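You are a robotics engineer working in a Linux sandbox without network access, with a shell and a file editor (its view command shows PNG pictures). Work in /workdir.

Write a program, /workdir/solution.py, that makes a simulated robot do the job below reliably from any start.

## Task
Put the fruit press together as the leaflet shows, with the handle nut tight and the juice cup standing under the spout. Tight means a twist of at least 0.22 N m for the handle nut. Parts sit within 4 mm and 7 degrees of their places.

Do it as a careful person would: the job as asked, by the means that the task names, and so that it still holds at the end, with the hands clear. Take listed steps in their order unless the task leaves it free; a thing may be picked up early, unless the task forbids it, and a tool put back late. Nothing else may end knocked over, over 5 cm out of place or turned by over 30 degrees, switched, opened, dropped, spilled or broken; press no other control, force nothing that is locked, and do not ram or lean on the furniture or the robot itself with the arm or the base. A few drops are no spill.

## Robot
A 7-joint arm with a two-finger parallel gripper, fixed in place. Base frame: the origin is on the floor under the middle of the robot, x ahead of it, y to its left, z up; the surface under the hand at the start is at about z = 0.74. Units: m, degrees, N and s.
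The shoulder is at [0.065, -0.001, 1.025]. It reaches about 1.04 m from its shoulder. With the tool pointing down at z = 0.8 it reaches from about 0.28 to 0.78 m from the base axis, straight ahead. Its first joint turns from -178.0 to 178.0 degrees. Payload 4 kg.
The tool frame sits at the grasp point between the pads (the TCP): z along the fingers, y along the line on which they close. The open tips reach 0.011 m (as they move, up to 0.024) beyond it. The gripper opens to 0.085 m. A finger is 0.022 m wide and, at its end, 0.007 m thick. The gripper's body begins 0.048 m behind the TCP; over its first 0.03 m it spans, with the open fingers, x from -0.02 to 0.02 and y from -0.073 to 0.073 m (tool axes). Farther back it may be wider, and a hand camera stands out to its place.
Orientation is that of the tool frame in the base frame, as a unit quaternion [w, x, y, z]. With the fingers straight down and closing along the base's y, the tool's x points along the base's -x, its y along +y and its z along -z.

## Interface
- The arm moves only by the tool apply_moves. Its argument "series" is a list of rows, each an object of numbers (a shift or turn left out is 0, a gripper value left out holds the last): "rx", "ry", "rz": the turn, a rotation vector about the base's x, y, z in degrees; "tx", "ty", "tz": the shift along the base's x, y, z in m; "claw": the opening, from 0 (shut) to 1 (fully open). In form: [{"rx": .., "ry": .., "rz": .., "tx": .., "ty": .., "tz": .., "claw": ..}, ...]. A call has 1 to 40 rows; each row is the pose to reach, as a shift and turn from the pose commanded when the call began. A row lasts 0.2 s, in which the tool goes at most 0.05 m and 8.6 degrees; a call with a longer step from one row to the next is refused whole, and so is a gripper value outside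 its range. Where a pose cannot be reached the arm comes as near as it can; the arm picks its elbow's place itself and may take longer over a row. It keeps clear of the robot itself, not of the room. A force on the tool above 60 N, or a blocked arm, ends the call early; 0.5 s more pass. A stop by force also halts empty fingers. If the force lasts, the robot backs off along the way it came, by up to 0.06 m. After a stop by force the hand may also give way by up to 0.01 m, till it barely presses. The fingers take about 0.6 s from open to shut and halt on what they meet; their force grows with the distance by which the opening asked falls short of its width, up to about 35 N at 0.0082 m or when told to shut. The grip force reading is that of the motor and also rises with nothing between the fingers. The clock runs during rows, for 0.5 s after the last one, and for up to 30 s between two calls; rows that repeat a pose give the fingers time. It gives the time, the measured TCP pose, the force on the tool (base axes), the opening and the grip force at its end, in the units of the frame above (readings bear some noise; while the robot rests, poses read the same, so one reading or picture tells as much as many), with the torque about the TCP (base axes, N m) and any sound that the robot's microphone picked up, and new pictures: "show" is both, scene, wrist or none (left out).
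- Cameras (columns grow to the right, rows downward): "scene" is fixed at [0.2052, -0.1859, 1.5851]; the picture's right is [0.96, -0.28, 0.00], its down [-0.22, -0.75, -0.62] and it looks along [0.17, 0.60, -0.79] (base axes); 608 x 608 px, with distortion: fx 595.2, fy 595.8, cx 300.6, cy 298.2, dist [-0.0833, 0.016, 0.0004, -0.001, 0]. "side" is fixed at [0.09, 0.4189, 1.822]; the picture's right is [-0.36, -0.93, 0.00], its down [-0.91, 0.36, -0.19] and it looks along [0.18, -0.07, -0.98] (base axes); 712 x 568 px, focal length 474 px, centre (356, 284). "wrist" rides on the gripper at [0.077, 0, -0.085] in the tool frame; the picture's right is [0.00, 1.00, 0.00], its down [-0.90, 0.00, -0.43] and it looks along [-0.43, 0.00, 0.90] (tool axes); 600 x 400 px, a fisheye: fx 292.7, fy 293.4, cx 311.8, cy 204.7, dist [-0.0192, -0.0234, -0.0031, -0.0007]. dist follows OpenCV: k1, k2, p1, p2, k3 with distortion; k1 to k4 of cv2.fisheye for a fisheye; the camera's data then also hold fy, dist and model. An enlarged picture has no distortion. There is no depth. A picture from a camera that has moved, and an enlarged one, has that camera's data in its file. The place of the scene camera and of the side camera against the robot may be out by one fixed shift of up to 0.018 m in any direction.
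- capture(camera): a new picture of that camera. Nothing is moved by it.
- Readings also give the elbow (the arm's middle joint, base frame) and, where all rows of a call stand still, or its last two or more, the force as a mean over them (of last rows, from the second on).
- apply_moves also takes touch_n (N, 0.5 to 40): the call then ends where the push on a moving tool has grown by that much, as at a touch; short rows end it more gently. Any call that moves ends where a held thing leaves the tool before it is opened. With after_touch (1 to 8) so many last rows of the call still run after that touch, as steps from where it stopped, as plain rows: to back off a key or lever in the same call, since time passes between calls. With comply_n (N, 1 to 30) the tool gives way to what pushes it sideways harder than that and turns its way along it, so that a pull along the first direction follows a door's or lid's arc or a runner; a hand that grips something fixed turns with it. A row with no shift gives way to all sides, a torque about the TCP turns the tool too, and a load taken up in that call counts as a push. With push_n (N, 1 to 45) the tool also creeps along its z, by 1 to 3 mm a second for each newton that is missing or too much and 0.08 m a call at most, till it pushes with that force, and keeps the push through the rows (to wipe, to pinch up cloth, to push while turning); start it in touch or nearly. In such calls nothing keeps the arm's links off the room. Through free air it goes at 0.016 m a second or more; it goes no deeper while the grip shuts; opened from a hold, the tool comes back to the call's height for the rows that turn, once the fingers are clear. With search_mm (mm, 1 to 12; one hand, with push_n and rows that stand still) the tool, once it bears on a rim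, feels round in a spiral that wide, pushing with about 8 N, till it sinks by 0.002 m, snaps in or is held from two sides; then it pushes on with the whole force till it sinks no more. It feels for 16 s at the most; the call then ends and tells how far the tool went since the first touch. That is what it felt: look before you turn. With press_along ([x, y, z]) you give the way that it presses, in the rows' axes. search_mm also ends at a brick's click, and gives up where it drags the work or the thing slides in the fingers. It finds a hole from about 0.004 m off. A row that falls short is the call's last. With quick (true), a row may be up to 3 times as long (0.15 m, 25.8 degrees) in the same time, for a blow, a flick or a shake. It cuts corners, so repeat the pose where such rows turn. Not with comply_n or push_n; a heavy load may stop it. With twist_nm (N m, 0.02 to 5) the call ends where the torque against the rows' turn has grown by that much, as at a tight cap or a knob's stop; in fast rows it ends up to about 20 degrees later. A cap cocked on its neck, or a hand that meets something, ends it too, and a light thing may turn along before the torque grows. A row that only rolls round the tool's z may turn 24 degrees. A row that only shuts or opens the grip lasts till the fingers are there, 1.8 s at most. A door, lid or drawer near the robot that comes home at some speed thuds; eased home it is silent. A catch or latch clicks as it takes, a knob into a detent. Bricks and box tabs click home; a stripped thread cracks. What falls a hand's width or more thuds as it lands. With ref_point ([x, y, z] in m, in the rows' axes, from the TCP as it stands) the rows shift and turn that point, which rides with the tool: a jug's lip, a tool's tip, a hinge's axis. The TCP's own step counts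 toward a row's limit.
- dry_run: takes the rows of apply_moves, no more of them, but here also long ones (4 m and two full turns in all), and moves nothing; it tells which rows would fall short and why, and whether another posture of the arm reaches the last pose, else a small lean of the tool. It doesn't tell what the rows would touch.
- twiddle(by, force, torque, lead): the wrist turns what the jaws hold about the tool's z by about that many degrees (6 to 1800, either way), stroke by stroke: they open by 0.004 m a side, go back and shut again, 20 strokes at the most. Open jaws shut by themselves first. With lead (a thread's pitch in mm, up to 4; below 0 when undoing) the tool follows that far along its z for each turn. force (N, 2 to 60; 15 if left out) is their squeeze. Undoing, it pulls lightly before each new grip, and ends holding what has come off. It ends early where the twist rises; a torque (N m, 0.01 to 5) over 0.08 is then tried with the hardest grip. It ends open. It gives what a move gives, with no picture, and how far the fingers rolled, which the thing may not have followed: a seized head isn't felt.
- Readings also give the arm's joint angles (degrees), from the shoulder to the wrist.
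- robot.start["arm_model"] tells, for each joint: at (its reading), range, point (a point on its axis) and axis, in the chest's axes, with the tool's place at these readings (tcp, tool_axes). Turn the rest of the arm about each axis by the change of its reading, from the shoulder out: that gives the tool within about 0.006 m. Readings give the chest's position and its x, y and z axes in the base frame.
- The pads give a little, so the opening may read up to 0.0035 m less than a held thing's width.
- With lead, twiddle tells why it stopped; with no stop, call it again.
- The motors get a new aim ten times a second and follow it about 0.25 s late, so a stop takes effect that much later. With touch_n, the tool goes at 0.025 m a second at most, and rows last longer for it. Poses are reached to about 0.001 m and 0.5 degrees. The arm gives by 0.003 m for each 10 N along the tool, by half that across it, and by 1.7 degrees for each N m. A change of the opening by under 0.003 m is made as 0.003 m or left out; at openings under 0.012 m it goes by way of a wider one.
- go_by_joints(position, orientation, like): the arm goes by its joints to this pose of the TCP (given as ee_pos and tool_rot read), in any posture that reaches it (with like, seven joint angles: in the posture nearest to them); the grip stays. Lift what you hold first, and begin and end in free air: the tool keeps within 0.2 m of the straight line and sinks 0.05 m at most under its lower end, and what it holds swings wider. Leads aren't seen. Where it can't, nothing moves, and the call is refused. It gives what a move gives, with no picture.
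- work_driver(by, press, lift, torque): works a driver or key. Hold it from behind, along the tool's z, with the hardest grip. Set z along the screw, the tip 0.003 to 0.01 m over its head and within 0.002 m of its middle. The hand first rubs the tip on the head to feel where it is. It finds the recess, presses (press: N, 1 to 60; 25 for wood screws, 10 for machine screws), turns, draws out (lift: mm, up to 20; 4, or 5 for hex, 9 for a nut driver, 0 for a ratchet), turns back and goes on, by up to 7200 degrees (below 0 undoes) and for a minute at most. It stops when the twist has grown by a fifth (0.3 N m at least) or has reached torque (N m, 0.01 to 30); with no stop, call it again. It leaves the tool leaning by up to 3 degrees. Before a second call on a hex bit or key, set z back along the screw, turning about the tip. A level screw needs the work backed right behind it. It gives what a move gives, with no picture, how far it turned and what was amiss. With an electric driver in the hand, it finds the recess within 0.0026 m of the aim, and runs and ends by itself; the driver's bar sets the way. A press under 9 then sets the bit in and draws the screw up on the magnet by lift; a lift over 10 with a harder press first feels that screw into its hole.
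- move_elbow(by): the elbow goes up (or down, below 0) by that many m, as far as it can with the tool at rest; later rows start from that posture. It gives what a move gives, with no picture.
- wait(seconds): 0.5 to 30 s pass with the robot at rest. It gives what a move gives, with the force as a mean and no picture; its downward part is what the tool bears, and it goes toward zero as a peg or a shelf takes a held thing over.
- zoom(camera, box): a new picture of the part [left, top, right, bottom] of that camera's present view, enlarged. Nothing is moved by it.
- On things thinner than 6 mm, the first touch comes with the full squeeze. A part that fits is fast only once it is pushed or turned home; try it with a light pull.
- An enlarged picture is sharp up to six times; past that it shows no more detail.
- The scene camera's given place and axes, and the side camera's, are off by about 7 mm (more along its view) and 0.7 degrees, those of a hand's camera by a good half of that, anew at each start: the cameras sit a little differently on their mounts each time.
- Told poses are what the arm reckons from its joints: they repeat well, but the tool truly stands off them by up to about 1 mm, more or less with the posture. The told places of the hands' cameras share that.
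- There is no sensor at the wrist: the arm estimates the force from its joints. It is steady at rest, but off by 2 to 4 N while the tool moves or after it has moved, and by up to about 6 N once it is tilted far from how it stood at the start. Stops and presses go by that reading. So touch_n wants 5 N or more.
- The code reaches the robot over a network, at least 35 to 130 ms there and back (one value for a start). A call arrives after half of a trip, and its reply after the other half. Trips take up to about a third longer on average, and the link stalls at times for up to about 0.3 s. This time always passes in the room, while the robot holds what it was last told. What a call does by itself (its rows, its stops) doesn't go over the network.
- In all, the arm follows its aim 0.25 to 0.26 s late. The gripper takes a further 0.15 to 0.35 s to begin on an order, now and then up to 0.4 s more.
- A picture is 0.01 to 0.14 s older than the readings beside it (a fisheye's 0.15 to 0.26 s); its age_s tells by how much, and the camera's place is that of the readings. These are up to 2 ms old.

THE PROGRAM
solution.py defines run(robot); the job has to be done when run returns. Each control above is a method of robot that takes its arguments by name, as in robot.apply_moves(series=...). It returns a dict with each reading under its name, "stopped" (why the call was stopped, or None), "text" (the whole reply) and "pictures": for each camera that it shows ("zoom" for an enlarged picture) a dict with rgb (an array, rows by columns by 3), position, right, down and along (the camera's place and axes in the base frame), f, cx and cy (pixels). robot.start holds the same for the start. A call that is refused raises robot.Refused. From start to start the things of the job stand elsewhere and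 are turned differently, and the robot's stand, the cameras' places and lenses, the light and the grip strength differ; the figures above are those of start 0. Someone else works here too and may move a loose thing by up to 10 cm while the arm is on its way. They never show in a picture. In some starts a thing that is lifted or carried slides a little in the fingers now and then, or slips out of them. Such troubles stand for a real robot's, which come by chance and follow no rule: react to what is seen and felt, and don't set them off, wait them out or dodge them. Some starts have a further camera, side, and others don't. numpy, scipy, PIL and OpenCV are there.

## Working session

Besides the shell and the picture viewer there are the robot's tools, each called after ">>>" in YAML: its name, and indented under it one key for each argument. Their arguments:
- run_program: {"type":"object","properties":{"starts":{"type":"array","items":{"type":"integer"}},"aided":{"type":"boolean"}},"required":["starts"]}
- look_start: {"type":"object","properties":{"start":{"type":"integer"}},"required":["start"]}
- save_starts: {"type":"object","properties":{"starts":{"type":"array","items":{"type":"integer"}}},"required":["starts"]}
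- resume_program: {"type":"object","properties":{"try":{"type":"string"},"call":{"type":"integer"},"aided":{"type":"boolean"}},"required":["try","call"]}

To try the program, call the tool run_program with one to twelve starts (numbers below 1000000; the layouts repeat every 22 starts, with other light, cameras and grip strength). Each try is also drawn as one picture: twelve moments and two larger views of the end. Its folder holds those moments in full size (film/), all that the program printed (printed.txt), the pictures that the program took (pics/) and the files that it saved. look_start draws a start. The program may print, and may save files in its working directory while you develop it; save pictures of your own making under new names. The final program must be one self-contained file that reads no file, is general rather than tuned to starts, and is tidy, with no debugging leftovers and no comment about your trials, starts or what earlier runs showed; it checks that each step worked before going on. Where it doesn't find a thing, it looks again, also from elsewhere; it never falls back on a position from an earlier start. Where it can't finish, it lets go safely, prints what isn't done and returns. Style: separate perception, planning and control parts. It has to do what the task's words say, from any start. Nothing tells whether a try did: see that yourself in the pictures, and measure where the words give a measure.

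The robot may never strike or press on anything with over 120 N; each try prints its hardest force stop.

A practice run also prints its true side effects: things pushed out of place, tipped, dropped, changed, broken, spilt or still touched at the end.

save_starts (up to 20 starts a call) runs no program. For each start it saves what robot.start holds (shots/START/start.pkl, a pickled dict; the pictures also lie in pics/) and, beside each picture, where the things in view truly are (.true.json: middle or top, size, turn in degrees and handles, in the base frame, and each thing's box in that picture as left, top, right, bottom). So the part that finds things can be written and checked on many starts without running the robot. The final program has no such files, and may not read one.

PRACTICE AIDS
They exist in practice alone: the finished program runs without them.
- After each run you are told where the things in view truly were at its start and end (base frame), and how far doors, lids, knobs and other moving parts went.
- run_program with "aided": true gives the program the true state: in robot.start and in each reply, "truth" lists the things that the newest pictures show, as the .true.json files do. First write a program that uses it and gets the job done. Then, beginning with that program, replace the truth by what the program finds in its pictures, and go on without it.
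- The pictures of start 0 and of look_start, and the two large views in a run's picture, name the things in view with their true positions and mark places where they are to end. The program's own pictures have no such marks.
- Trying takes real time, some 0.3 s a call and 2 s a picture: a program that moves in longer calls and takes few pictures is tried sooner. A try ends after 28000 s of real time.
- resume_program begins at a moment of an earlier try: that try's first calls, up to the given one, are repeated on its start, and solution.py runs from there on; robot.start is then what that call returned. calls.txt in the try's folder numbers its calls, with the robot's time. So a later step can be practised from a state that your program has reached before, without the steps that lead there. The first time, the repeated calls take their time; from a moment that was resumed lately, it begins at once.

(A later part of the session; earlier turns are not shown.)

```bash
cd /workdir; cat src/f_plan.py; cat src/e_reach.py
```

```text
# ======================================================================================
# Planning: the leaflet's steps, and how to hold each part for them
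# ======================================================================================

@dataclass(eq=False)
class Step:
    shape: Shape
    seats: list             # where the part may end, in the anchor's frame
    entry: float            # how far above its seat it meets what guides it
    anchor: Shape = BASE    # the part of the press that the seats belong to; None for the table
    spin: bool = True       # whether it may end turned any way
    drop: float = 0.0       # how far it may slide down by itself where the hand can't follow
    slide: float = 0.0      # from how far in front of its seat it comes in sideways
    twist: float = 0.0      # how far it is turned clockwise into a thread before it is let go


def leaflet_steps():
    def on_spindle(shape, level, **options):
        return Step(shape, [shift(z=level)], SPINDLE_TOP - level, **options)

    first_slot = shift(x=SLOT_RADIUS, z=SLOT_FLOOR) @ turn("z", 90.0)
    slots = [turn("z", 360.0 / SLOT_COUNT * k) @ first_slot for k in range(SLOT_COUNT)]
    return [Step(RING, [shift(z=PAN_FLOOR)], PIN_TOP - PAN_FLOOR, spin=False),
            on_spindle(DISC, STACK[0], drop=45 * MM),
            *(Step(STAVE, [slot], RING.height - SLOT_FLOOR, RING, spin=False) for slot in slots),
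            Step(HOOP, [shift(z=SLOT_FLOOR + STAVE.height - HOOP_SKIRT)], HOOP_SKIRT, RING),
            on_spindle(PLATE, STACK[1], drop=25 * MM),
            *(on_spindle(SPACER, level, drop=15 * MM) for level in STACK[2:5]),
            on_spindle(WASHER, STACK[5], drop=8 * MM),
            on_spindle(NUT, SPINDLE_TOP - THREAD_LEAD_IN, twist=80.0),
            Step(CUP, [shift(*CUP_MARK)], 0.0, slide=22 * MM)]


PICK_ROOM, RELEASE_ROOM = 14 * MM, 8 * MM       # by so much the jaws stand wider than the part
LOOK_BACK = 70 * MM                             # so far at least the hand stands back to look at a part
LEANS = (0, 10, 20, 27, 35, 45, -15, -25, -33)  # of the tool, toward its camera side
LYING_LEANS = (0, 25, 38, 45, 52, -25, -35, -40)
GREATEST_LEAN = 57.0
WALL_ROOM = 55 * MM                             # so far the wrist may go outside the area with the parts


@dataclass(eq=False)
class Hold:
    pose: np.ndarray        # the tool in the part's frame
    width: float
    depth: float            # how far the pads reach down over the part
    grounded: bool          # whether the tips go right down to what the part lies on
    cost: float
    kind: object            # the same for holds that are put down alike
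    room: float = PICK_ROOM

    @property
    def opening(self):
        return min(self.width + self.room, OPEN_GAP)


def pinches(shape, width, lows, azimuths=range(0, 360, 15), offset=0.0, leans=LEANS, rest=np.eye(4), cost=0.0):
    """Holds on two upright faces of a part in its rest pose. The tips come down to the lows; measures in mm.

    The tool leans about the line on which the fingers close, so that the pads lie flat. Each hold
    has the middle of the pads' overlap with the part on the line that they squeeze.
    """
    height, holds = moved(rest, shape.hull)[:, 2].max(), []
    pad = np.stack(np.meshgrid(steps(-11, 11, 1), 0, steps(-37, 0, 1)), -1).reshape(-1, 3) * MM
    pad[:, 2] += tip_reach(width * MM)
    for slant, low, side in product(leans, lows, {offset, -offset}):
        points = moved(pointing_down(0.0, slant), pad)
        lift = low * MM - points[:, 2].min()
        touching = points[points[:, 2] + lift <= height + MM]
        pose = shift(-touching[:, 0].mean(), side * MM, lift) @ pointing_down(0.0, slant)
        hold = Hold(pose, width * MM, height - low * MM, low < 1.5,
                    cost + (slant / 35) ** 2 + (slant < 0) + 135 / len(touching), object())
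        for azimuth in azimuths:
            kind = object() if shape.period else hold.kind
            holds.append(replace(hold, pose=inverse(rest) @ turn("z", azimuth) @ pose, kind=kind))
    return holds + [replace(hold, room=PICK_ROOM / 2, cost=hold.cost + 2.0) for hold in holds]


def stave_holds():
    """Over the top by the faces or by the edges; for one that lies, from the side or by the ends."""
    holds = pinches(STAVE, 10, [48, 54, 60, 66], [0, 180]) + pinches(STAVE, 24, [54, 60, 66], [90, 270], cost=1.0)
    for roll, width, low in ((0, 10, 6), (90, 24, 1.3), (180, 10, 6), (270, 24, 1.3)):
        rest = STAVE.resting(turn("y", -90.0) @ turn("z", roll), 0.0)
        for along, cost in ((25, 2.0), (0, 3.0), (35, 4.0)):
            holds += pinches(STAVE, width, [low], [0, 180], 0.0, LYING_LEANS, shift(x=along * MM) @ rest, cost)
        for aside, skew in ((0, 0), (0, 8), (0, -8), (width / 4, 0), (-width / 4, 0), (width / 2, 0), (-width / 2, 0)):
            holds += pinches(STAVE, 73, [low], [90 + skew, 270 + skew], leans=(0, 20, 35, 45, -25),
                             rest=shift(y=aside * MM) @ rest, cost=4.0 + abs(aside + skew) / 25)
    return holds


def cup_holds():
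    """Across its body, whether it stands or lies."""
    lying = CUP.resting(CUP_LYING, 0.0)
    return pinches(CUP, 51.5, [20, 28]) + pinches(CUP, 50.5, [10], [0, 180], 0.0, LYING_LEANS, lying, 2.0)


@lru_cache(maxsize=None)
def holds_for(shape):
    return stave_holds() if shape is STAVE else cup_holds() if shape is CUP else pinches(shape, **{
        RING: dict(width=21.6, lows=[2], offset=52.9),
        HOOP: dict(width=16.3, lows=[3, 6], offset=54.55),
        DISC: dict(width=28, lows=[7.5, 11]),
        PLATE: dict(width=34, lows=[14.5, 18, 21]),
        SPACER: dict(width=47, lows=[2.5, 6, 9]),
        WASHER: dict(width=42, lows=[1.3]),
        NUT: dict(width=30.4, lows=[6], azimuths=[-30, -15, 0, 15, 30, 150, 165, 180, 195, 210]),
    }[shape])


@dataclass
class Plan:
    step: Step
    hold: Hold
    seat: np.ndarray        # in the anchor's frame, turned the way that the part will end
    drop: float
    cost: float


@lru_cache(maxsize=None)
def hand_arrays(gap_mm):
    boxes = hand_boxes(gap_mm)
    return (np.array([inverse(b.pose) for b in boxes]), np.array([b.half for b in boxes]),
            np.array([b.corners for b in boxes]))


def crowding(tool, gap, cloud, table):
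    """0 if every box of the hand has room, more as they come near something, infinite if one hits it."""
    inverses, halves, corners = hand_arrays(round(gap / MM))
    room = moved(tool, corners)[..., 2].min(1) - table + 2 * MM
    points = moved(inverse(tool), cloud)
    points = points[((points > corners.min((0, 1)) - 0.01) & (points < corners.max((0, 1)) + 0.01)).all(1)]
    if len(points):
        outside = np.abs(points @ inverses[:, :3, :3].transpose(0, 2, 1) + inverses[:, None, :3, 3]) - halves[:, None]
        room = np.minimum(room, np.sqrt((outside.clip(min=0.0) ** 2).sum(2).min(1)))
    wanted = np.where(np.arange(len(room)) < 2, 4 * MM, 8 * MM)
    return np.inf if room.min() <= 0.0 else float((np.maximum(1 - room / wanted, 0.0) ** 2).sum())


def drawn_back(tool, length):
    """The pose drawn back along the fingers, but not so far that it strays much sideways."""
    return tool @ shift(z=-min(length, 0.115 / (np.sin(np.radians(lean(tool))) + 0.01)))


class Planner:
    def __init__(self, world, reach):
        self.world, self.reach = world, reach
        self.ceiling = world.table + SPINDLE_TOP + 30 * MM      # above this nothing stands near the press
        self.area = None

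    def mark_area(self):
        """Between the robot, the mats and the parts there is surely no wall."""
        points = [self.reach.shoulder] + [item.hull for item in self.world.items] + [m.corners for m in self.world.mats]
        self.area = cv2.convexHull(np.float32(np.vstack(points)[:, :2]))

    def outside(self, point):
        return -np.inf if self.area is None else -cv2.pointPolygonTest(self.area, tuple(point[:2].tolist()), True)

    def straying(self, tool):
        """By how much the wrist or the camera stands too far outside that area."""
        return max(self.outside(self.reach.wrist(tool)), self.outside(moved(tool, CAMERA_MIDDLE))) - WALL_ROOM

    def fenced(self, tool):
        """The pose moved toward the press as far as it takes to keep clear of walls."""
        inward = compass(bearing(self.world.base.centre - tool[:3, 3]))
        return shift(*1.2 * max(self.straying(tool), 0.0) * inward) @ tool

    def route(self, start, goal):
        return [self.fenced(pose) for pose in self.reach.arc(start, goal)]

    def at_hand(self, item):
        """Whether a part lies where one that belongs to the job can lie."""
        return self.reach.radius(item.centre) < 0.95 and np.linalg.norm(item.centre - self.world.base.centre) < 0.6

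    def awkwardness(self, tool, retreat=0.16):
        """How hard the pose and the way back from it are for the arm, and how far the wrist strays."""
        if lean(tool) > GREATEST_LEAN or max(self.straying(tool), self.straying(drawn_back(tool, 1.4 * retreat))) > 0.0:
            return np.inf
        return (self.reach.strain(tool) + 0.3 * self.reach.strain(self.reach.within(drawn_back(tool, retreat)))
                + max(self.outside(self.reach.wrist(tool)) / 0.06 + 0.5, 0.0) ** 2 + max(lean(tool) - 45.0, 0.0) / 6)

    def anchor_pose(self, step):
        return self.world.anchor(step.anchor).pose if step.anchor else np.eye(4)

    def next_step(self, to_do):
        """The leaflet's next step. The staves go in from the far side, which needs the most room."""
        if to_do[0].shape is not STAVE:
            return to_do[0]
        return max((step for step in to_do if step.shape is STAVE),
                   key=lambda step: self.reach.radius((self.anchor_pose(step) @ step.seats[0])[:3, 3]))

    def lateness(self, item):
        """Of like parts the one nearest to the press goes first, unless it has been hard to grip."""
        misses = sum(np.linalg.norm(miss[:3, 3] - item.centre) < 35 * MM for miss in self.world.misses)
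        return max(misses - 1, 0), np.linalg.norm(item.centre - self.world.base.centre)

    def lowest(self, tool, load):
        """The height of the lowest point of the hand and of its load, given as points in the tool frame."""
        return moved(tool, np.vstack([*hand_arrays(20)[2], *hand_arrays(85)[2], *load]))[:, 2].min()

    def aloft(self, tool, load=()):
        """The pose lifted to where it passes over everything."""
        return self.reach.within(raised(tool, max(self.ceiling - self.lowest(tool, load), 0.0)))

    def standoff(self, tool, load=()):
        """The pose drawn back along the fingers to that height, where the camera has the place in view."""
        back = max((self.ceiling - self.lowest(tool, load)) / -tool[2, 2], LOOK_BACK)
        return self.aloft(drawn_back(tool, back) @ shift(x=-20 * MM if len(load) else 0.0), load)

    def vantage(self, item, last_eye, seat):
        """A tool pose for a near and open view of the part, from another side than the last."""
        points, blockers = item.hull[::len(item.hull) // 30 + 1], self.world.blockers(item.centre, without=item)

        def cost(tool):
            eye = moved(tool, seat[:3, 3])
            hidden = np.any([solid.cuts(points, eye, -MM) for solid in blockers] or [[False]], axis=0).mean()
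            parallax = min(angle_between(eye - item.centre, last_eye - item.centre), 25.0)
            return self.awkwardness(tool, 0.0) + 4 * hidden - parallax / 12

        eyes = [np.r_[item.centre[:2], self.ceiling + 0.11] + 0.08 * compass(side) for side in range(0, 360, 30)]
        return min((self.aloft(self.reach.viewpoint(eye, item.centre, seat)) for eye in eyes), key=cost)

    def way_from_under_pan(self, item):
        """The sideways shift after which a part can be lifted past the pan."""
        centre = self.world.base.centre
        inset = BASE.radius + 6 * MM - np.linalg.norm((item.hull - centre)[:, :2], axis=1).min()
        below = item.hull[:, 2].min() < self.world.table + PAN_FLOOR / 2
        return 1.3 * max(inset, 0.0) * below * compass(bearing(item.centre - centre))

    def placing(self, step, hold, cloud=None, limit=np.inf):
        """The best way to put down a part that is held so, or None if there is none under the cost limit."""
        anchor, best = self.anchor_pose(step), None
        yaws = np.arange(0.0, 360.0, 18.0) - heading(hold.pose) if step.spin else (0.0, 180.0)
        options = []
        for seat in (seat @ turn("z", yaw) for seat in step.seats for yaw in yaws):
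            tool = anchor @ seat @ hold.pose
            cost = self.awkwardness(tool) + self.reach.strain(raised(tool, step.entry + 0.015))
            if step.twist:
                cost += sum(self.awkwardness(anchor @ seat @ turn("z", -share * step.twist) @ hold.pose, LOOK_BACK) / 2
                            for share in (0.5, 1.0))
            options.append((cost, seat))
        for base_cost, seat in sorted(options, key=lambda option: option[0]):
            tool = anchor @ seat @ hold.pose
            for drop in np.arange(0.0, step.drop + 1e-6, 4 * MM):
                cost = base_cost + drop / (8 * MM)
                if cost >= limit:
                    break
                points = self.world.cloud(tool[:3, 3]) if cloud is None else cloud
                for gap in (hold.width, hold.width + RELEASE_ROOM):
                    cost += crowding(raised(tool, drop), gap, points, self.world.table) / 2 if cost < limit else 0.0
                if cost < limit:
                    best, limit = Plan(step, hold, seat, drop, cost), cost
        return best

    def transfer(self, item, step, present):
        """The best way to take the part from where it lies to the step's seat, or None."""
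        world, options = self.world, []
        for hold in holds_for(item.shape):
            tool = item.pose @ hold.pose
            again = sum((tool[:3, 1] @ miss[:3, 1]) ** 8 / (1 + (distance(tool, miss) / (15 * MM)) ** 4)
                        for miss in world.misses)
            if lean(tool) < GREATEST_LEAN and again < 1.4:
                swing = turn_between(present, tool) / 360.0
                options.append((hold.cost + self.awkwardness(tool) + 3.0 * again + swing, hold))
        around, itself = world.cloud(item.centre, without=item), moved(item.pose, item.shape.cloud)
        at_seat = world.cloud((self.anchor_pose(step) @ step.seats[0])[:3, 3], without=item) if step.anchor else None
        best, limit, placings = None, np.inf, {}
        for cost, hold in sorted(options, key=lambda option: option[0]):
            if cost >= limit:
                break
            if hold.kind not in placings:
                placings[hold.kind] = self.placing(step, hold, at_seat, limit - cost)
            placing = placings[hold.kind]
            if placing is None or cost + placing.cost >= limit:
                continue
            tool = item.pose @ hold.pose
            cost += placing.cost + crowding(tool, hold.opening, np.vstack([around, itself]), world.table)
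            if cost < limit and np.isfinite(crowding(tool, hold.width, around, world.table)):
                seat = placing.seat @ turn("z", heading(placing.hold.pose) - heading(hold.pose))
                best, limit = Plan(step, hold, seat, placing.drop, cost), cost
        return best

    def fetching(self, item, step, present):
        """The plan that takes the part to the step's seat or, failing that, to where it can be taken anew."""
        for goal in chain([step] * (step.shape is item.shape), self.parkings(item.shape)):
            options = [(self.transfer(replace(item, pose=pose), goal, present), pose) for pose in item.descriptions()]
            if any(plan for plan, _ in options):
                plan, item.pose = min(options, key=lambda option: option[0].cost if option[0] else np.inf)
                return plan
        return None

    def stroke(self, nut):
        """The best way to turn the nut farther down the spindle in one go, or None."""
        cloud, options = self.world.cloud(nut.centre), []
        for hold in holds_for(NUT):
            costs = []
            while len(costs) < 28 and sum(costs[-1:]) < np.inf:
                costs.append(self.awkwardness(nut.pose @ turn("z", -10.0 * len(costs)) @ hold.pose, LOOK_BACK))
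            options += [(max(costs[:count + 1]) + lean(hold.pose) / 25 - count / 8, 10.0 * count, hold)
                        for count in range(1, len(costs))]
        for cost, twist, hold in sorted(options, key=lambda option: option[0]):
            if cost + crowding(nut.pose @ hold.pose, hold.opening, cloud, self.world.table) < np.inf:
                return Plan(Step(NUT, [], 0.0, twist=twist), hold, nut.pose, 0.0, cost)
        return None

    def righting(self, shape, pose):
        """How hard it is to take a part that lies in the pose in such a way that it can be stood up."""
        cloud = self.world.cloud(pose[:3, 3])
        options = [(self.awkwardness(pose @ hold.pose), hold) for hold in holds_for(shape)
                   if lean(hold.pose) < GREATEST_LEAN and hold.room == PICK_ROOM]
        for cost, hold in sorted(options, key=lambda option: option[0]):
            if cost == np.inf or crowding(pose @ hold.pose, hold.opening, cloud, self.world.table) < 0.5:
                return cost
        return np.inf

    def parkings(self, shape):
        """Steps that set a part down on a free spot, to take it anew: upright, or else lying in a handier way."""
        needed, spots = max(shape.radius, shape.height / 2) + 10 * MM, []
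        for spot, room in sorted(self.world.free_spots(), key=lambda pair: -pair[1]):
            if room > needed and len(spots) < 4 and all(distance(shift(*spot), other) > 0.09 for other in spots):
                spots.append(shift(*spot))
        if spots:
            yield Step(shape, spots, 10 * MM, anchor=None)
        if spots and shape in (STAVE, CUP):
            sides = [turn("y", -90.0) @ turn("z", roll) for roll in (0.0, 90.0)] if shape is STAVE else [CUP_LYING]
            seats = [spot @ shape.resting(turn("z", self.reach.azimuth(spot[:3, 3]) + aside) @ side, 0.0)
                     for spot, aside, side in product(spots, range(-100, 101, 20), sides)]
            costs = np.array([self.righting(shape, seat) for seat in seats])
            yield Step(shape, list(compress(seats, costs < costs.min() + 3.0)), 10 * MM, anchor=None, spin=False)


# ======================================================================================
# Planning: where the arm can go
# ======================================================================================

SIGHT_LEAN = 13.0       # lean at which the middle of the field above the fingers lies straight below


class Reach:
    """The arm with its elbow straight up, the posture in which all the work is done."""

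    def __init__(self, start):
        model = start["arm_model"]
        chest = frame(np.array(start["chest axes"]).T, start["chest position"])
        joints, tcp = moved(chest, np.array(model["point"])), moved(chest, np.array(model["tcp"]))
        self.shoulder = np.r_[joints[0, :2], joints[1, 2]]
        self.upper, self.fore, self.hand = np.linalg.norm(np.diff([*joints[1::2], tcp], axis=0), axis=1)
        self.limits = np.array(model["range"])
        self.longest = self.upper + self.fore - 14 * MM      # from shoulder to wrist, with a slight bend left
        self.shortest = np.linalg.norm(self.upper * compass(0.0) + self.fore * compass(self.limits[3, 1] - 8.0))

    def azimuth(self, point):
        return bearing(point - self.shoulder)

    def radius(self, point):
        return np.linalg.norm((point - self.shoulder)[:2])

    def point(self, azimuth, radius, z):
        return np.r_[(self.shoulder + radius * compass(azimuth))[:2], z]

    def wrist(self, tool):
        return tool[:3, 3] - self.hand * tool[:3, 2]

    def posture(self, tool):
        """The seven joint angles, with the elbow stretched out if the pose is too far."""
        arm = self.wrist(tool) - self.shoulder
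        bend = np.arccos(np.clip((arm @ arm - self.upper ** 2 - self.fore ** 2) / (2 * self.upper * self.fore), -1, 1))
        slack = np.arctan2(self.fore * np.sin(bend), self.upper + self.fore * np.cos(bend))
        lift, bend = angle_between(arm, UP) - np.degrees(slack), np.degrees(bend)
        hand = inverse(turn("z", bearing(arm)) @ turn("y", lift + bend)) @ tool
        roll, pitch, spin = -bearing(hand[:2, 2]), tilt(hand), 180.0 - bearing([-hand[2, 0], hand[2, 1]])
        if abs(roll) > 90.0:
            roll, pitch, spin = roll + 180.0, -pitch, spin + 180.0
        return np.array([bearing(arm), lift, 0.0, bend, wrapped(roll), pitch, wrapped(spin)])

    def strain(self, tool):
        """About 0 for an easy pose, about 1 for one near the arm's limits, infinite beyond them."""
        angles = self.posture(tool)
        spare = self.longest - np.linalg.norm(self.wrist(tool) - self.shoulder)
        leeway = min((angles - self.limits[:, 0]).min(), (self.limits[:, 1] - angles).min())
        if spare < -10 * MM or leeway < 6.0 or abs(angles[6]) > 150.0:
            return np.inf
        stretch = max(1 - spare / (30 * MM), 0.0) ** 2 + max(-spare / (5 * MM), 0.0)
        return stretch + (angles[6] / 150.0) ** 4 + (angles[5] / 100.0) ** 8 + 2.0 * (angles[5] < 0.0)

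    def within(self, tool):
        """The pose moved toward the robot or away from it, at the same height, as far as the arm needs."""
        arm = self.wrist(tool) - self.shoulder
        radius = np.linalg.norm(arm[:2])
        bounds = np.sqrt(np.maximum(np.square([self.shortest, self.longest]) - arm[2] ** 2, [0.0, 0.01]))
        return shift(*(np.clip(radius, *bounds) - radius) * compass(bearing(arm))) @ tool

    def arc(self, start, goal):
        """Poses round the robot from start to goal; the camera side never turns to face the robot."""
        def polar(pose):
            azimuth = self.azimuth(pose[:3, 3])
            yaw = heading(pose)
            return np.r_[azimuth, self.radius(pose[:3, 3]), pose[2, 3], wrapped(yaw - azimuth),
                         (turn("z", -yaw) @ pose)[:3, 2]]

        def pose_at(values):
            rotation = turn("z", values[0] + values[3]) @ tilt_to(values[4:]) @ pointing_down(0.0, 0.0)
            return self.within(frame(rotation[:3, :3], self.point(*values[:3])))

        corners = [start, *map(pose_at, np.linspace(polar(start), polar(goal), 121)[1:-1]), goal]
        effort = np.cumsum([max(distance(a, b) / (35 * MM), turn_between(a, b) / 7.0)
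                            for a, b in zip(corners, corners[1:])])
        marks = np.searchsorted(effort, steps(0.0, effort[-1], 0.8)[1:-1])
        corners = [start, *(corners[mark + 1] for mark in marks), goal]
        return corners[1:]

    def viewpoint(self, eye, point, seat, yaw=0.0):
        """The tool pose that brings the wrist camera, which has that seat, to the eye to look at the point."""
        rotation = (tilt_to(point - eye) @ pointing_down(self.azimuth(eye) + yaw, SIGHT_LEAN))[:3, :3]
        return self.within(frame(rotation, eye - rotation @ seat[:3, 3]))
```

```bash
cd /workdir; ls runs/030_start5003 | head -50; ls runs/030_start5003/film; sed -n 350,362p runs/030_start5003/calls.txt | cut -c1-600; grep -n -i "leaflet" runs/030_start5003/log.txt | head
```

```text
calls.txt
cases
film
film.png
fits
log.txt
pics
printed.txt
solution.py
state0.pkl
state1.pkl
state10.pkl
state11.pkl
state12.pkl
state13.pkl
state14.pkl
state15.pkl
state16.pkl
state17.pkl
state18.pkl
state19.pkl
state2.pkl
state3.pkl
state4.pkl
state5.pkl
state6.pkl
state7.pkl
state8.pkl
state9.pkl
track.txt
00_0s.png
01_42s.png
02_98s.png
03_166s.png
04_239s.png
05_339s.png
06_424s.png
07_591s.png
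08_816s.png
09_1010s.png
10_1180s.png
11_1366s.png
350 773.5 s zoom
351 776.6 s apply_moves
352 779.6 s apply_moves
353 779.7 s zoom
354 786.6 s apply_moves
355 786.7 s zoom
356 792.7 s apply_moves
357 792.8 s zoom
358 796.3 s apply_moves
359 799.2 s apply_moves
360 801.8 s apply_moves
361 801.9 s zoom
362 808.8 s apply_moves
```

View /workdir/runs/030_start5003/film/08_816s.png

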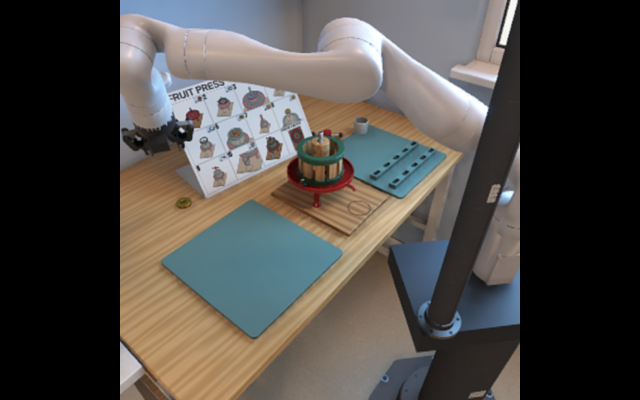

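```bash
cd /workdir; cat work/t7.py; cat src/b_models.py; sed -n 1,60p src/z_debug.py; grep -n "c35[6-9]" runs/030_start5003/track.txt | head; head -3 runs/030_start5003/track.txt
```

```text
from dev import *
def load(path):
    S=pickle.load(open(path,'rb')); names={k.name:k for k in KIT}
    R=Reach.__new__(Reach); R.__dict__.update(S['reach']); R.shortest=np.linalg.norm(R.upper*compass(0.0)+R.fore*compass(R.limits[3,1]-8.0))
    W=World(S['base']); W.table=S['table']
    W.mats=[Box(*b) for b in S.get('mats',[])]
    for key in ('mounted','loose'): setattr(W,key,[Item(names[n],p,q) for n,p,q in S[key]])
    FX=[Box(*b) for b in S['fixtures']]; W.rack=[b for b in FX if b.half[1]<.1]; W.leaflet=[b for b in FX if b.half[1]>.1]; P=Planner(W,R); P.area=S['area']
    return W,R,P
if __name__=='__main__':
  for s,out in ((0,0),(3,0),(7,0),(10,0),(7,.05),(7,.1)):
    W,R,P=load(f'../runs/011_start{s}/state18.pkl'); step=leaflet_steps()[18]
    if out: W.move_press(W.base,shift(*(out*compass(R.azimuth(W.base.centre))))@W.base.pose)
    nut=[i for i in W.loose if i.shape is NUT][0]
    t=time.time(); p=P.transfer(nut,step,shift(.3,.3,1.1)@pointing_down(45,0))
    print(s,'r',round(R.radius(W.base.centre),3),p and (p.hold.kind,round(p.cost,2),R.posture(W.base.pose@p.seat@p.hold.pose).round()),round(time.time()-t,1))
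    nut.pose=W.base.pose@p.seat@turn('z',-80); W.loose.remove(nut); W.mounted.append(nut); o=[]
    for k in range(5):
        t=time.time(); q=P.stroke(nut)
        o.append(f"{q.hold.kind[0]}/{q.hold.kind[3]} {q.step.twist:.0f} c{q.cost:.1f} j7 {R.posture(nut.pose@q.hold.pose)[6]:.0f} {time.time()-t:.1f}s"); nut.pose=nut.pose@turn('z',-q.step.twist)
    print('   ',' | '.join(o))

# ======================================================================================
# Models of the parts (in mm, the origin under each part's middle) and of the hand
# ======================================================================================

@dataclass(eq=False)
class Shape:
    name: str
    height: float
    radius: float                               # of the room that its body takes on the table
    solids: list                                # what hides edges and what the hand must miss
    edges: list                                 # sharp edges
    rods: list = field(default_factory=list)    # round rods and balls, whose outline depends on the view
    balls: list = field(default_factory=list)
    period: float = 0.0                         # turn after which it looks the same; 0 if it is round
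    tint: str = ""                              # the colour of its top, where that tells it apart

    @cached_property
    def pivot(self):
        return self.edges[0][:, :3].mean(0)

    @property
    def middle(self):
        return UP * self.height / 2

    @cached_property
    def cloud(self):
        return np.vstack([solid.surface(4 * MM) for solid in self.solids])

    @cached_property
    def hull(self):
        return self.cloud[ConvexHull(self.cloud).vertices]

    def resting(self, rotation, level):
        """The pose so turned, with its middle over the origin and its lowest point at the level."""
        pose = rotation @ shift(*-self.middle)
        return raised(pose, level - moved(pose, self.hull)[:, 2].min())

    def outline(self, eye):
        """Edge points for a view from the eye. Edges that run toward it look short and keep fewer."""
        edges = np.vstack(self.edges + [rod_outline(*rod, eye) for rod in self.rods]
                          + [ball_outline(*ball, eye) for ball in self.balls])
        slant = np.linalg.norm(np.cross(edges[:, 3:], unit(eye - edges[:, :3])), axis=1)
        return edges[np.diff(np.floor(np.cumsum(np.minimum(1.5 * slant, 1.0))), prepend=0.0) > 0]


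PAN_FLOOR, BOARD_TOP, SPINDLE_TOP, PIN_TOP = 72 * MM, 14 * MM, 198 * MM, 92.5 * MM
CUP_MARK = np.array([0.0, -132 * MM, BOARD_TOP])
SLOT_RADIUS, SLOT_FLOOR, SLOT_COUNT = 52 * MM, 3 * MM, 10
MAT_THICKNESS = 8 * MM
HOOP_SKIRT = 14.3 * MM      # how far the hoop reaches down over the staves
THREAD_LEAD_IN = 5 * MM     # how far the nut slips over the spindle before the threads meet
THREAD_PITCH = 2 * MM

BASE = Shape(
    "press base", SPINDLE_TOP, 92 * MM,
    solids=[tube(88, 92, 72.3, 82.5), tube(0, 90, 70, 72), tube(0, 7, 72, 196), tube(0, 4, 72, 91, x=76),
            tube(0, 4, 72, 91, x=-76), box((-4.5, 4.5), (-120, -92), (62, 78)),
            box((-100, 100), (-168, 100), (10, 14))],
    edges=[rim(92, 82.3, 100), rim(88, 82.5, 60), rim(92, 72.5, 60), rim(5, 198, 16), rim(7, 196, 16),
           rim(2.5, 92.6, 8, x=76), rim(2.5, 92.6, 8, x=-76), rim(4, 91, 12, x=76), rim(4, 91, 12, x=-76),
           rim(28, 14.2, 30, y=-132), rim(31, 14.2, 30, y=-132)],
    rods=[((0, 0, 110), (0, 0, 192), 7, 12), ((0, -95, 74), (0, -110, 72), 4.2, 6)],
    period=360.0)

RING = Shape(
    "socket ring", 16 * MM, 64 * MM,
    solids=[tube(43.5, 63.7, 0, 16), tube(4.9, 9.1, 0, 8, x=76), tube(4.9, 9.1, 0, 8, x=-76),
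            box((63, 68), (-5, 5), (0, 8)), box((-68, -63), (-5, 5), (0, 8))],
    edges=[rim(63.7, 16, 70), rim(43.5, 16, 50)]
    + [rim(radius, 7.8, 16, x=x) for radius in (4.9, 9.1) for x in (76, -76)]
    + [moved_edges(turn("z", 36 * k), rectangle((46.5, 57.5), (-12.5, 12.5), 16, 4, 6)) for k in range(SLOT_COUNT)],
    period=180.0)

HOOP = Shape(
    "top hoop", 17 * MM, 63 * MM,
    solids=[tube(47.7, 62.7, 14.3, 17), tube(60, 62.7, 0, 14.3)],
    edges=[rim(62.7, 16.8, 100), rim(47.7, 16.8, 100), rim(62.7, 0.3, 50)])

DISC = Shape(
    "drain disc", 24 * MM, 42 * MM,
    solids=[tube(8, 41.6, 0, 6), tube(8, 14, 6, 24)],
    edges=[rim(41.6, 5.9, 90), rim(14, 23.9, 40), rim(8, 23.9, 30)],
    tint="grey")

PLATE = Shape(
    "pressing plate", 28 * MM, 44 * MM,
    solids=[tube(8, 44.4, 0, 13), tube(8, 17, 13, 28)],
    edges=[rim(44.4, 13, 90), rim(8, 28, 36), rim(17, 28, 36), rim(44.4, 0.3, 50)],
    tint="warm")

STAVE = Shape(
    "stave", 75 * MM, 18 * MM,
    solids=[box((-12, 12), (-5, 5), (1.5, 73.5))],
    edges=[rectangle((-12, 12), (-5, 5), z, 12, 8) for z in (73.5, 1.5)]
    + [rectangle((-10.5, 10.5), (-3.5, 3.5), z, 6, 3) for z in (75, 0)]
    + [line((x, y, 2), (x, y, 73), 28) for x in (-12, 12) for y in (-5, 5)],
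    period=180.0, tint="warm")

SPACER = Shape(
    "spacer block", 16 * MM, 23 * MM,
    solids=[tube(8, 23.5, 1, 14.8), tube(9.5, 23.5, 0, 16)],
    edges=[rim(23.5, 15.8, 80), rim(8, 14.6, 30), rim(9.5, 15.9, 24), rim(23.5, 0.3, 50), rim(8, 1.3, 20)],
    tint="warm")

WASHER = Shape(
    "washer", 8 * MM, 21 * MM,
    solids=[tube(8, 21.1, 0.5, 7.3)],
    edges=[rim(21.1, 7.4, 80), rim(7.9, 7, 30), rim(8.9, 8, 20), rim(21.1, 0.6, 50), rim(7.9, 1, 20)],
    tint="warm")

NUT = Shape(
    "handle nut", 27 * MM, 20 * MM,
    solids=[tube(0, 15.5, 0, 26.8), box((-41, 41), (-2.8, 2.8), (11.3, 17.3)),
            box((42.5, 53.5), (-5.5, 5.5), (9.3, 19.3)), box((-53.5, -42.5), (-5.5, 5.5), (9.3, 19.3))],
    edges=[rim(15.5, 26.8, 50), rim(15.5, 0.5, 30)],
    rods=[((17, 0, 14.3), (39, 0, 14.3), 4.3, 10), ((-17, 0, 14.3), (-39, 0, 14.3), 4.3, 10),
          ((0, 0, 2), (0, 0, 25), 15.5, 6)],
    balls=[((48, 0, 14.3), 8.35, 28), ((-48, 0, 14.3), 8.35, 28)],
    period=180.0, tint="red")

CUP = Shape(
    "juice cup", 43 * MM, 26 * MM,
    solids=[tube(23, 26, 38, 42.8), tube(23, 25, 20, 38), tube(0, 24, 0, 20)],
    edges=[rim(26, 42.8, 80), rim(22.9, 42.8, 80), rim(24, 0.3, 60)],
    rods=[((0, 0, low), (0, 0, low + 10), 24.25 + low / 21, 6) for low in (1, 11, 21, 31)],
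    tint="grey")

CUP_LYING = turn("y", -87.0)    # it tapers

KIT = {RING: 1, DISC: 1, STAVE: SLOT_COUNT, HOOP: 1, PLATE: 1, SPACER: 3, WASHER: 1, NUT: 1, CUP: 1}
STACK = PAN_FLOOR + np.cumsum([0.0] + [part.height for part in (DISC, PLATE, SPACER, SPACER, SPACER, WASHER)])
RACK = box((-28, 28), (-9, 9), (0, 16))                                 # the piece of the rack round one stave
LEAFLET = box((0, 4), (-210, 210), (0, 297)).at(turn("y", 30.0))        # leans back from its foot along x

OPEN_GAP = 85 * MM
CAMERA_MIDDLE = np.array([54.0, 0.0, -100.0]) * MM


def tip_reach(gap):
    """How far the finger tips stand beyond the TCP: the links swing forward as they close."""
    swing = 37 * MM - (OPEN_GAP - gap) / 2
    return np.sqrt((57.5 * MM) ** 2 - swing ** 2) - 33 * MM


def link(start, end, half_width):
    """A finger link between two pivots given as (y, z) in mm."""
    start, end = np.array(start) * MM, np.array(end) * MM
    pose = shift(0.0, *(start + end) / 2) @ turn("x", bearing(end - start))
    return Box(pose, np.array([half_width * MM, np.linalg.norm(end - start) / 2 + 5 * MM, 6.5 * MM]))


@lru_cache(maxsize=None)
def hand_boxes(gap_mm):
    """The gripper, its camera and the wrist as boxes in the tool frame; the pads come first."""
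    inner, tip = gap_mm / 2, tip_reach(gap_mm * MM) / MM
    closed = 1 - gap_mm * MM / OPEN_GAP
    knuckle, heel = (64 - 6 * closed ** 2, -90 + 25 * closed), (inner + 25.5, tip - 52)
    finger = [box((-11, 11), (inner, inner + 6.5), (tip - 37.5, tip)),
              box((-7.5, 7.5), (inner + 6.5, inner + 13), (tip - 40, tip - 6.5)),
              box((-14, 14), (inner + 1, inner + 27), (tip - 57, tip - 39)),
              link((12.7, -77), (inner + 7.5, tip - 45.5), 19.5), link(heel, knuckle, 14),
              link((31, -84), knuckle, 5)]
    body = [box((-15, 15), (-27, 27), (-66, -48)), box((-15, 15), (-42, 42), (-102, -66)),
            box((-38, 38), (-38, 38), (-165, -101)), box((-54, -30), (-14, 14), (-124, -83)),
            box((38, 70), (-7, 7), (-127, -102)), box((35, 79), (-48, 48), (-172, -135)),
            box((-46, 46), (-46, 46), (-355, -165)), box((66, 100), (-14, 14), (-118, -83))]
    return [side for part in finger for side in (part, part.at(turn("z", 180.0)))] + body



# ---------------- development only ----------------
import pickle as _pickle, os as _os, sys as _sys, traceback as _tb
RESUME = None
_log = open('log.txt', 'w') if __name__ != 'S' else None
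_track = open('track.txt', 'w')
_state = dict(a=None, n=0, views={})
def _p(*a):
    A = _state['a']; t = A.arm.reading['time_s'] if A else 0
    print(f"[{t:.0f}|c{_state.get('calls',0)}]", *a, file=_log, flush=True)
def _d(T): return f"[{T[0,3]*1000:.1f} {T[1,3]*1000:.1f} {T[2,3]*1000:.1f}] y{bearing(T[:3,0]):.1f} t{tilt(T):.1f}"
def _draw(view, shape, pose, blockers, label):
    rec = _state['views'].get(id(view))
    if rec is None or rec[0] is not view:
        _state['n'] += 1
        im = (np.clip(cv2.cvtColor(view.lab, cv2.COLOR_Lab2BGR), 0, 1) * 255).astype('u1')
        rec = (view, im, f"v{_state['n']:03d}", []); _state['views'] = {id(view): rec}
    im = rec[1]
    m = match(shape, pose, view, blockers, 2.0); r = misfit(view, m, pose)
    allowed = max(1.0, 0.3 * MM / view.pixel_size(moved(pose, shape.pivot)))
    for u, w, e in zip(view.project(moved(pose, m[0])), m[3], r):
        cv2.circle(im, (int(u[0] * 8), int(u[1] * 8)), 11, (0, 255, 255) if w > .4 and abs(e) < allowed else (255, 0, 255), -1, cv2.LINE_AA, 3)
    rec[3].append(label); cv2.putText(im, label, (5, 20 * len(rec[3])), 0, .6, (255, 255, 255), 2)
    _os.makedirs('fits', exist_ok=True); cv2.imwrite(f'fits/{rec[2]}.jpg', im)
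    return rec[2]
_locate = locate
def locate(shape, guess, views, scatter, blockers=(), tries=3):
    fit = _locate(shape, guess, views, scatter, blockers, tries)
    who = _sys._getframe(1).f_code.co_name
    if who in ('relocate', 'locate_held'): who = {'relocate': 're', 'locate_held': 'held'}[who] + ('' if who == 'locate_held' else _sys._getframe(2).f_code.co_name[:7])
    if who not in ('examine', '<listcomp>', '<genexpr>', 'spot_base', 'locate', 'detect_fallen'):
        last = assess(shape, fit.pose, views[-1:], blockers)
        name = _draw(views[-1], shape, fit.pose, blockers, f"{who} {shape.name} {last.support:.2f}")
        d = (moved(fit.pose, shape.pivot) - moved(guess, shape.pivot)) * 1000; r = rotation_between(guess, fit.pose)
        if who == 'held': d = views[-1].tool[:3, :3].T @ d; r = views[-1].tool[:3, :3].T @ r
        _p(f"  {name} {who} {shape.name.split()[-1]} {_d(fit.pose)} s{fit.support:.2f}/{last.support:.2f} n{last.seen:.0f} d{np.round(d,1).tolist()} r{np.round(r,1).tolist()}")
        _os.makedirs('cases', exist_ok=True)
        _pickle.dump(dict(shape=shape.name, guess=guess, scatter=scatter, fit=fit.pose, views=[(getattr(v,'pic',None), v.mount, v.tool, v.gap) for v in views],
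                          blockers=[(type(b).__name__, {k:v for k,v in b.__dict__.items() if k!='corners'}) for b in blockers]), open(f'cases/{name}_{who}_{shape.name.split()[-1]}.pkl', 'wb'))
    return fit
_take = Arm.take
def _tk(self, reading, aim=None):
    self.reading = reading; r = _take(self, reading, aim)
    if aim is not None: print(f"c{_state.get('calls',0)} {_sys._getframe(2).f_code.co_name}/{_sys._getframe(3).f_code.co_name}/{_sys._getframe(4).f_code.co_name} n{self.samples} e{np.round((self.tool[:3,3]-aim[:3,3])*1000,1).tolist()} r{np.round(rotation_between(aim,self.tool),2).tolist()} {'STOP' if r else ''} F{reading['contact_force']} q{self.joints.round().astype(int).tolist()}", file=_track, flush=True)
    return r
Arm.take = _tk
_align = Arm.align
def _al(self, camera):
    _align(self, camera); print('   look seat', (self.seat[:3, 3] * 1000).round(2), 'offset', (self.offset * 1000).round(2), 'res', ((self.tool[:3, 3] - self.told - self.offset) * 1000).round(2), 'aim', ((self.tool[:3, 3] - self.aim[:3, 3]) * 1000).round(2), file=_track, flush=True)
Arm.align = _al
_fallen = detect_fallen
def detect_fallen(views, shape, world):
    import time; t = time.time(); found = _fallen(views, shape, world); name = ''; view = views[-1]
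    for i in found: name = _draw(view, shape, i.pose, world.blockers(i.centre), f"fallen {shape.name} {i.quality:.2f}")
    _p(f"  {name} fallen #{_state.get('nf', 0) + 1} x{len(views)} {shape.name} {time.time()-t:.0f}s", [f"{_d(i.pose)} q{i.quality:.2f}" for i in found])
    _state['nf'] = _state.get('nf', 0) + 1; _os.makedirs('cases', exist_ok=True); it = lambda L: [(i.shape.name, i.pose, i.quality) for i in L]
    _pickle.dump(dict(shape=shape.name, view=(view.pic, view.mount, view.tool, view.gap), views=[(v.pic, v.mount, v.tool, v.gap) for v in views], table=world.table, base=world.base.pose, mounted=it(world.mounted), loose=it(world.loose)), open(f"cases/fallen{_state['nf']:03d}.pkl", 'wb'))
    return found
_vinit = View.__init__
351:c356 move/g/travel n171 e[-0.1, -0.2, 0.1] r[-0.11, -0.01, -0.03]  F[0.5, 2.0, -0.5] q[68, 38, 0, 68, 4, 48, -8]
353:c358 move/g/approach n1 e[-2.4, -5.1, 6.2] r[-0.66, 0.28, -0.19] STOP F[1.0, 1.1, 0.6] q[68, 64, 0, 54, 4, 36, -8]
354:c359 move/g/rise n2 e[-1.0, -0.1, 0.8] r[-0.06, 0.1, 0.01]  F[-0.2, 1.8, 0.5] q[68, 54, -1, 35, 4, 64, -7]
c2 move/g/go_to_view n2 e[-0.0, 0.4, 0.5] r[0.02, 0.18, 0.1]  F[-0.3, 0.3, -0.4] q[47, -7, 2, 119, 0, 40, 0]
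   look seat [ 76.53  -0.1  -84.75] offset [0. 0. 0.] res [-0.01 -0.07  0.02] aim [-0.02  0.14  0.28]
c4 move/g/calibrate_at n3 e[-0.1, 0.0, -0.6] r[0.05, 0.14, -0.21]  F[0.5, 1.2, 1.4] q[24, 39, 19, 63, -38, 102, 126]
```

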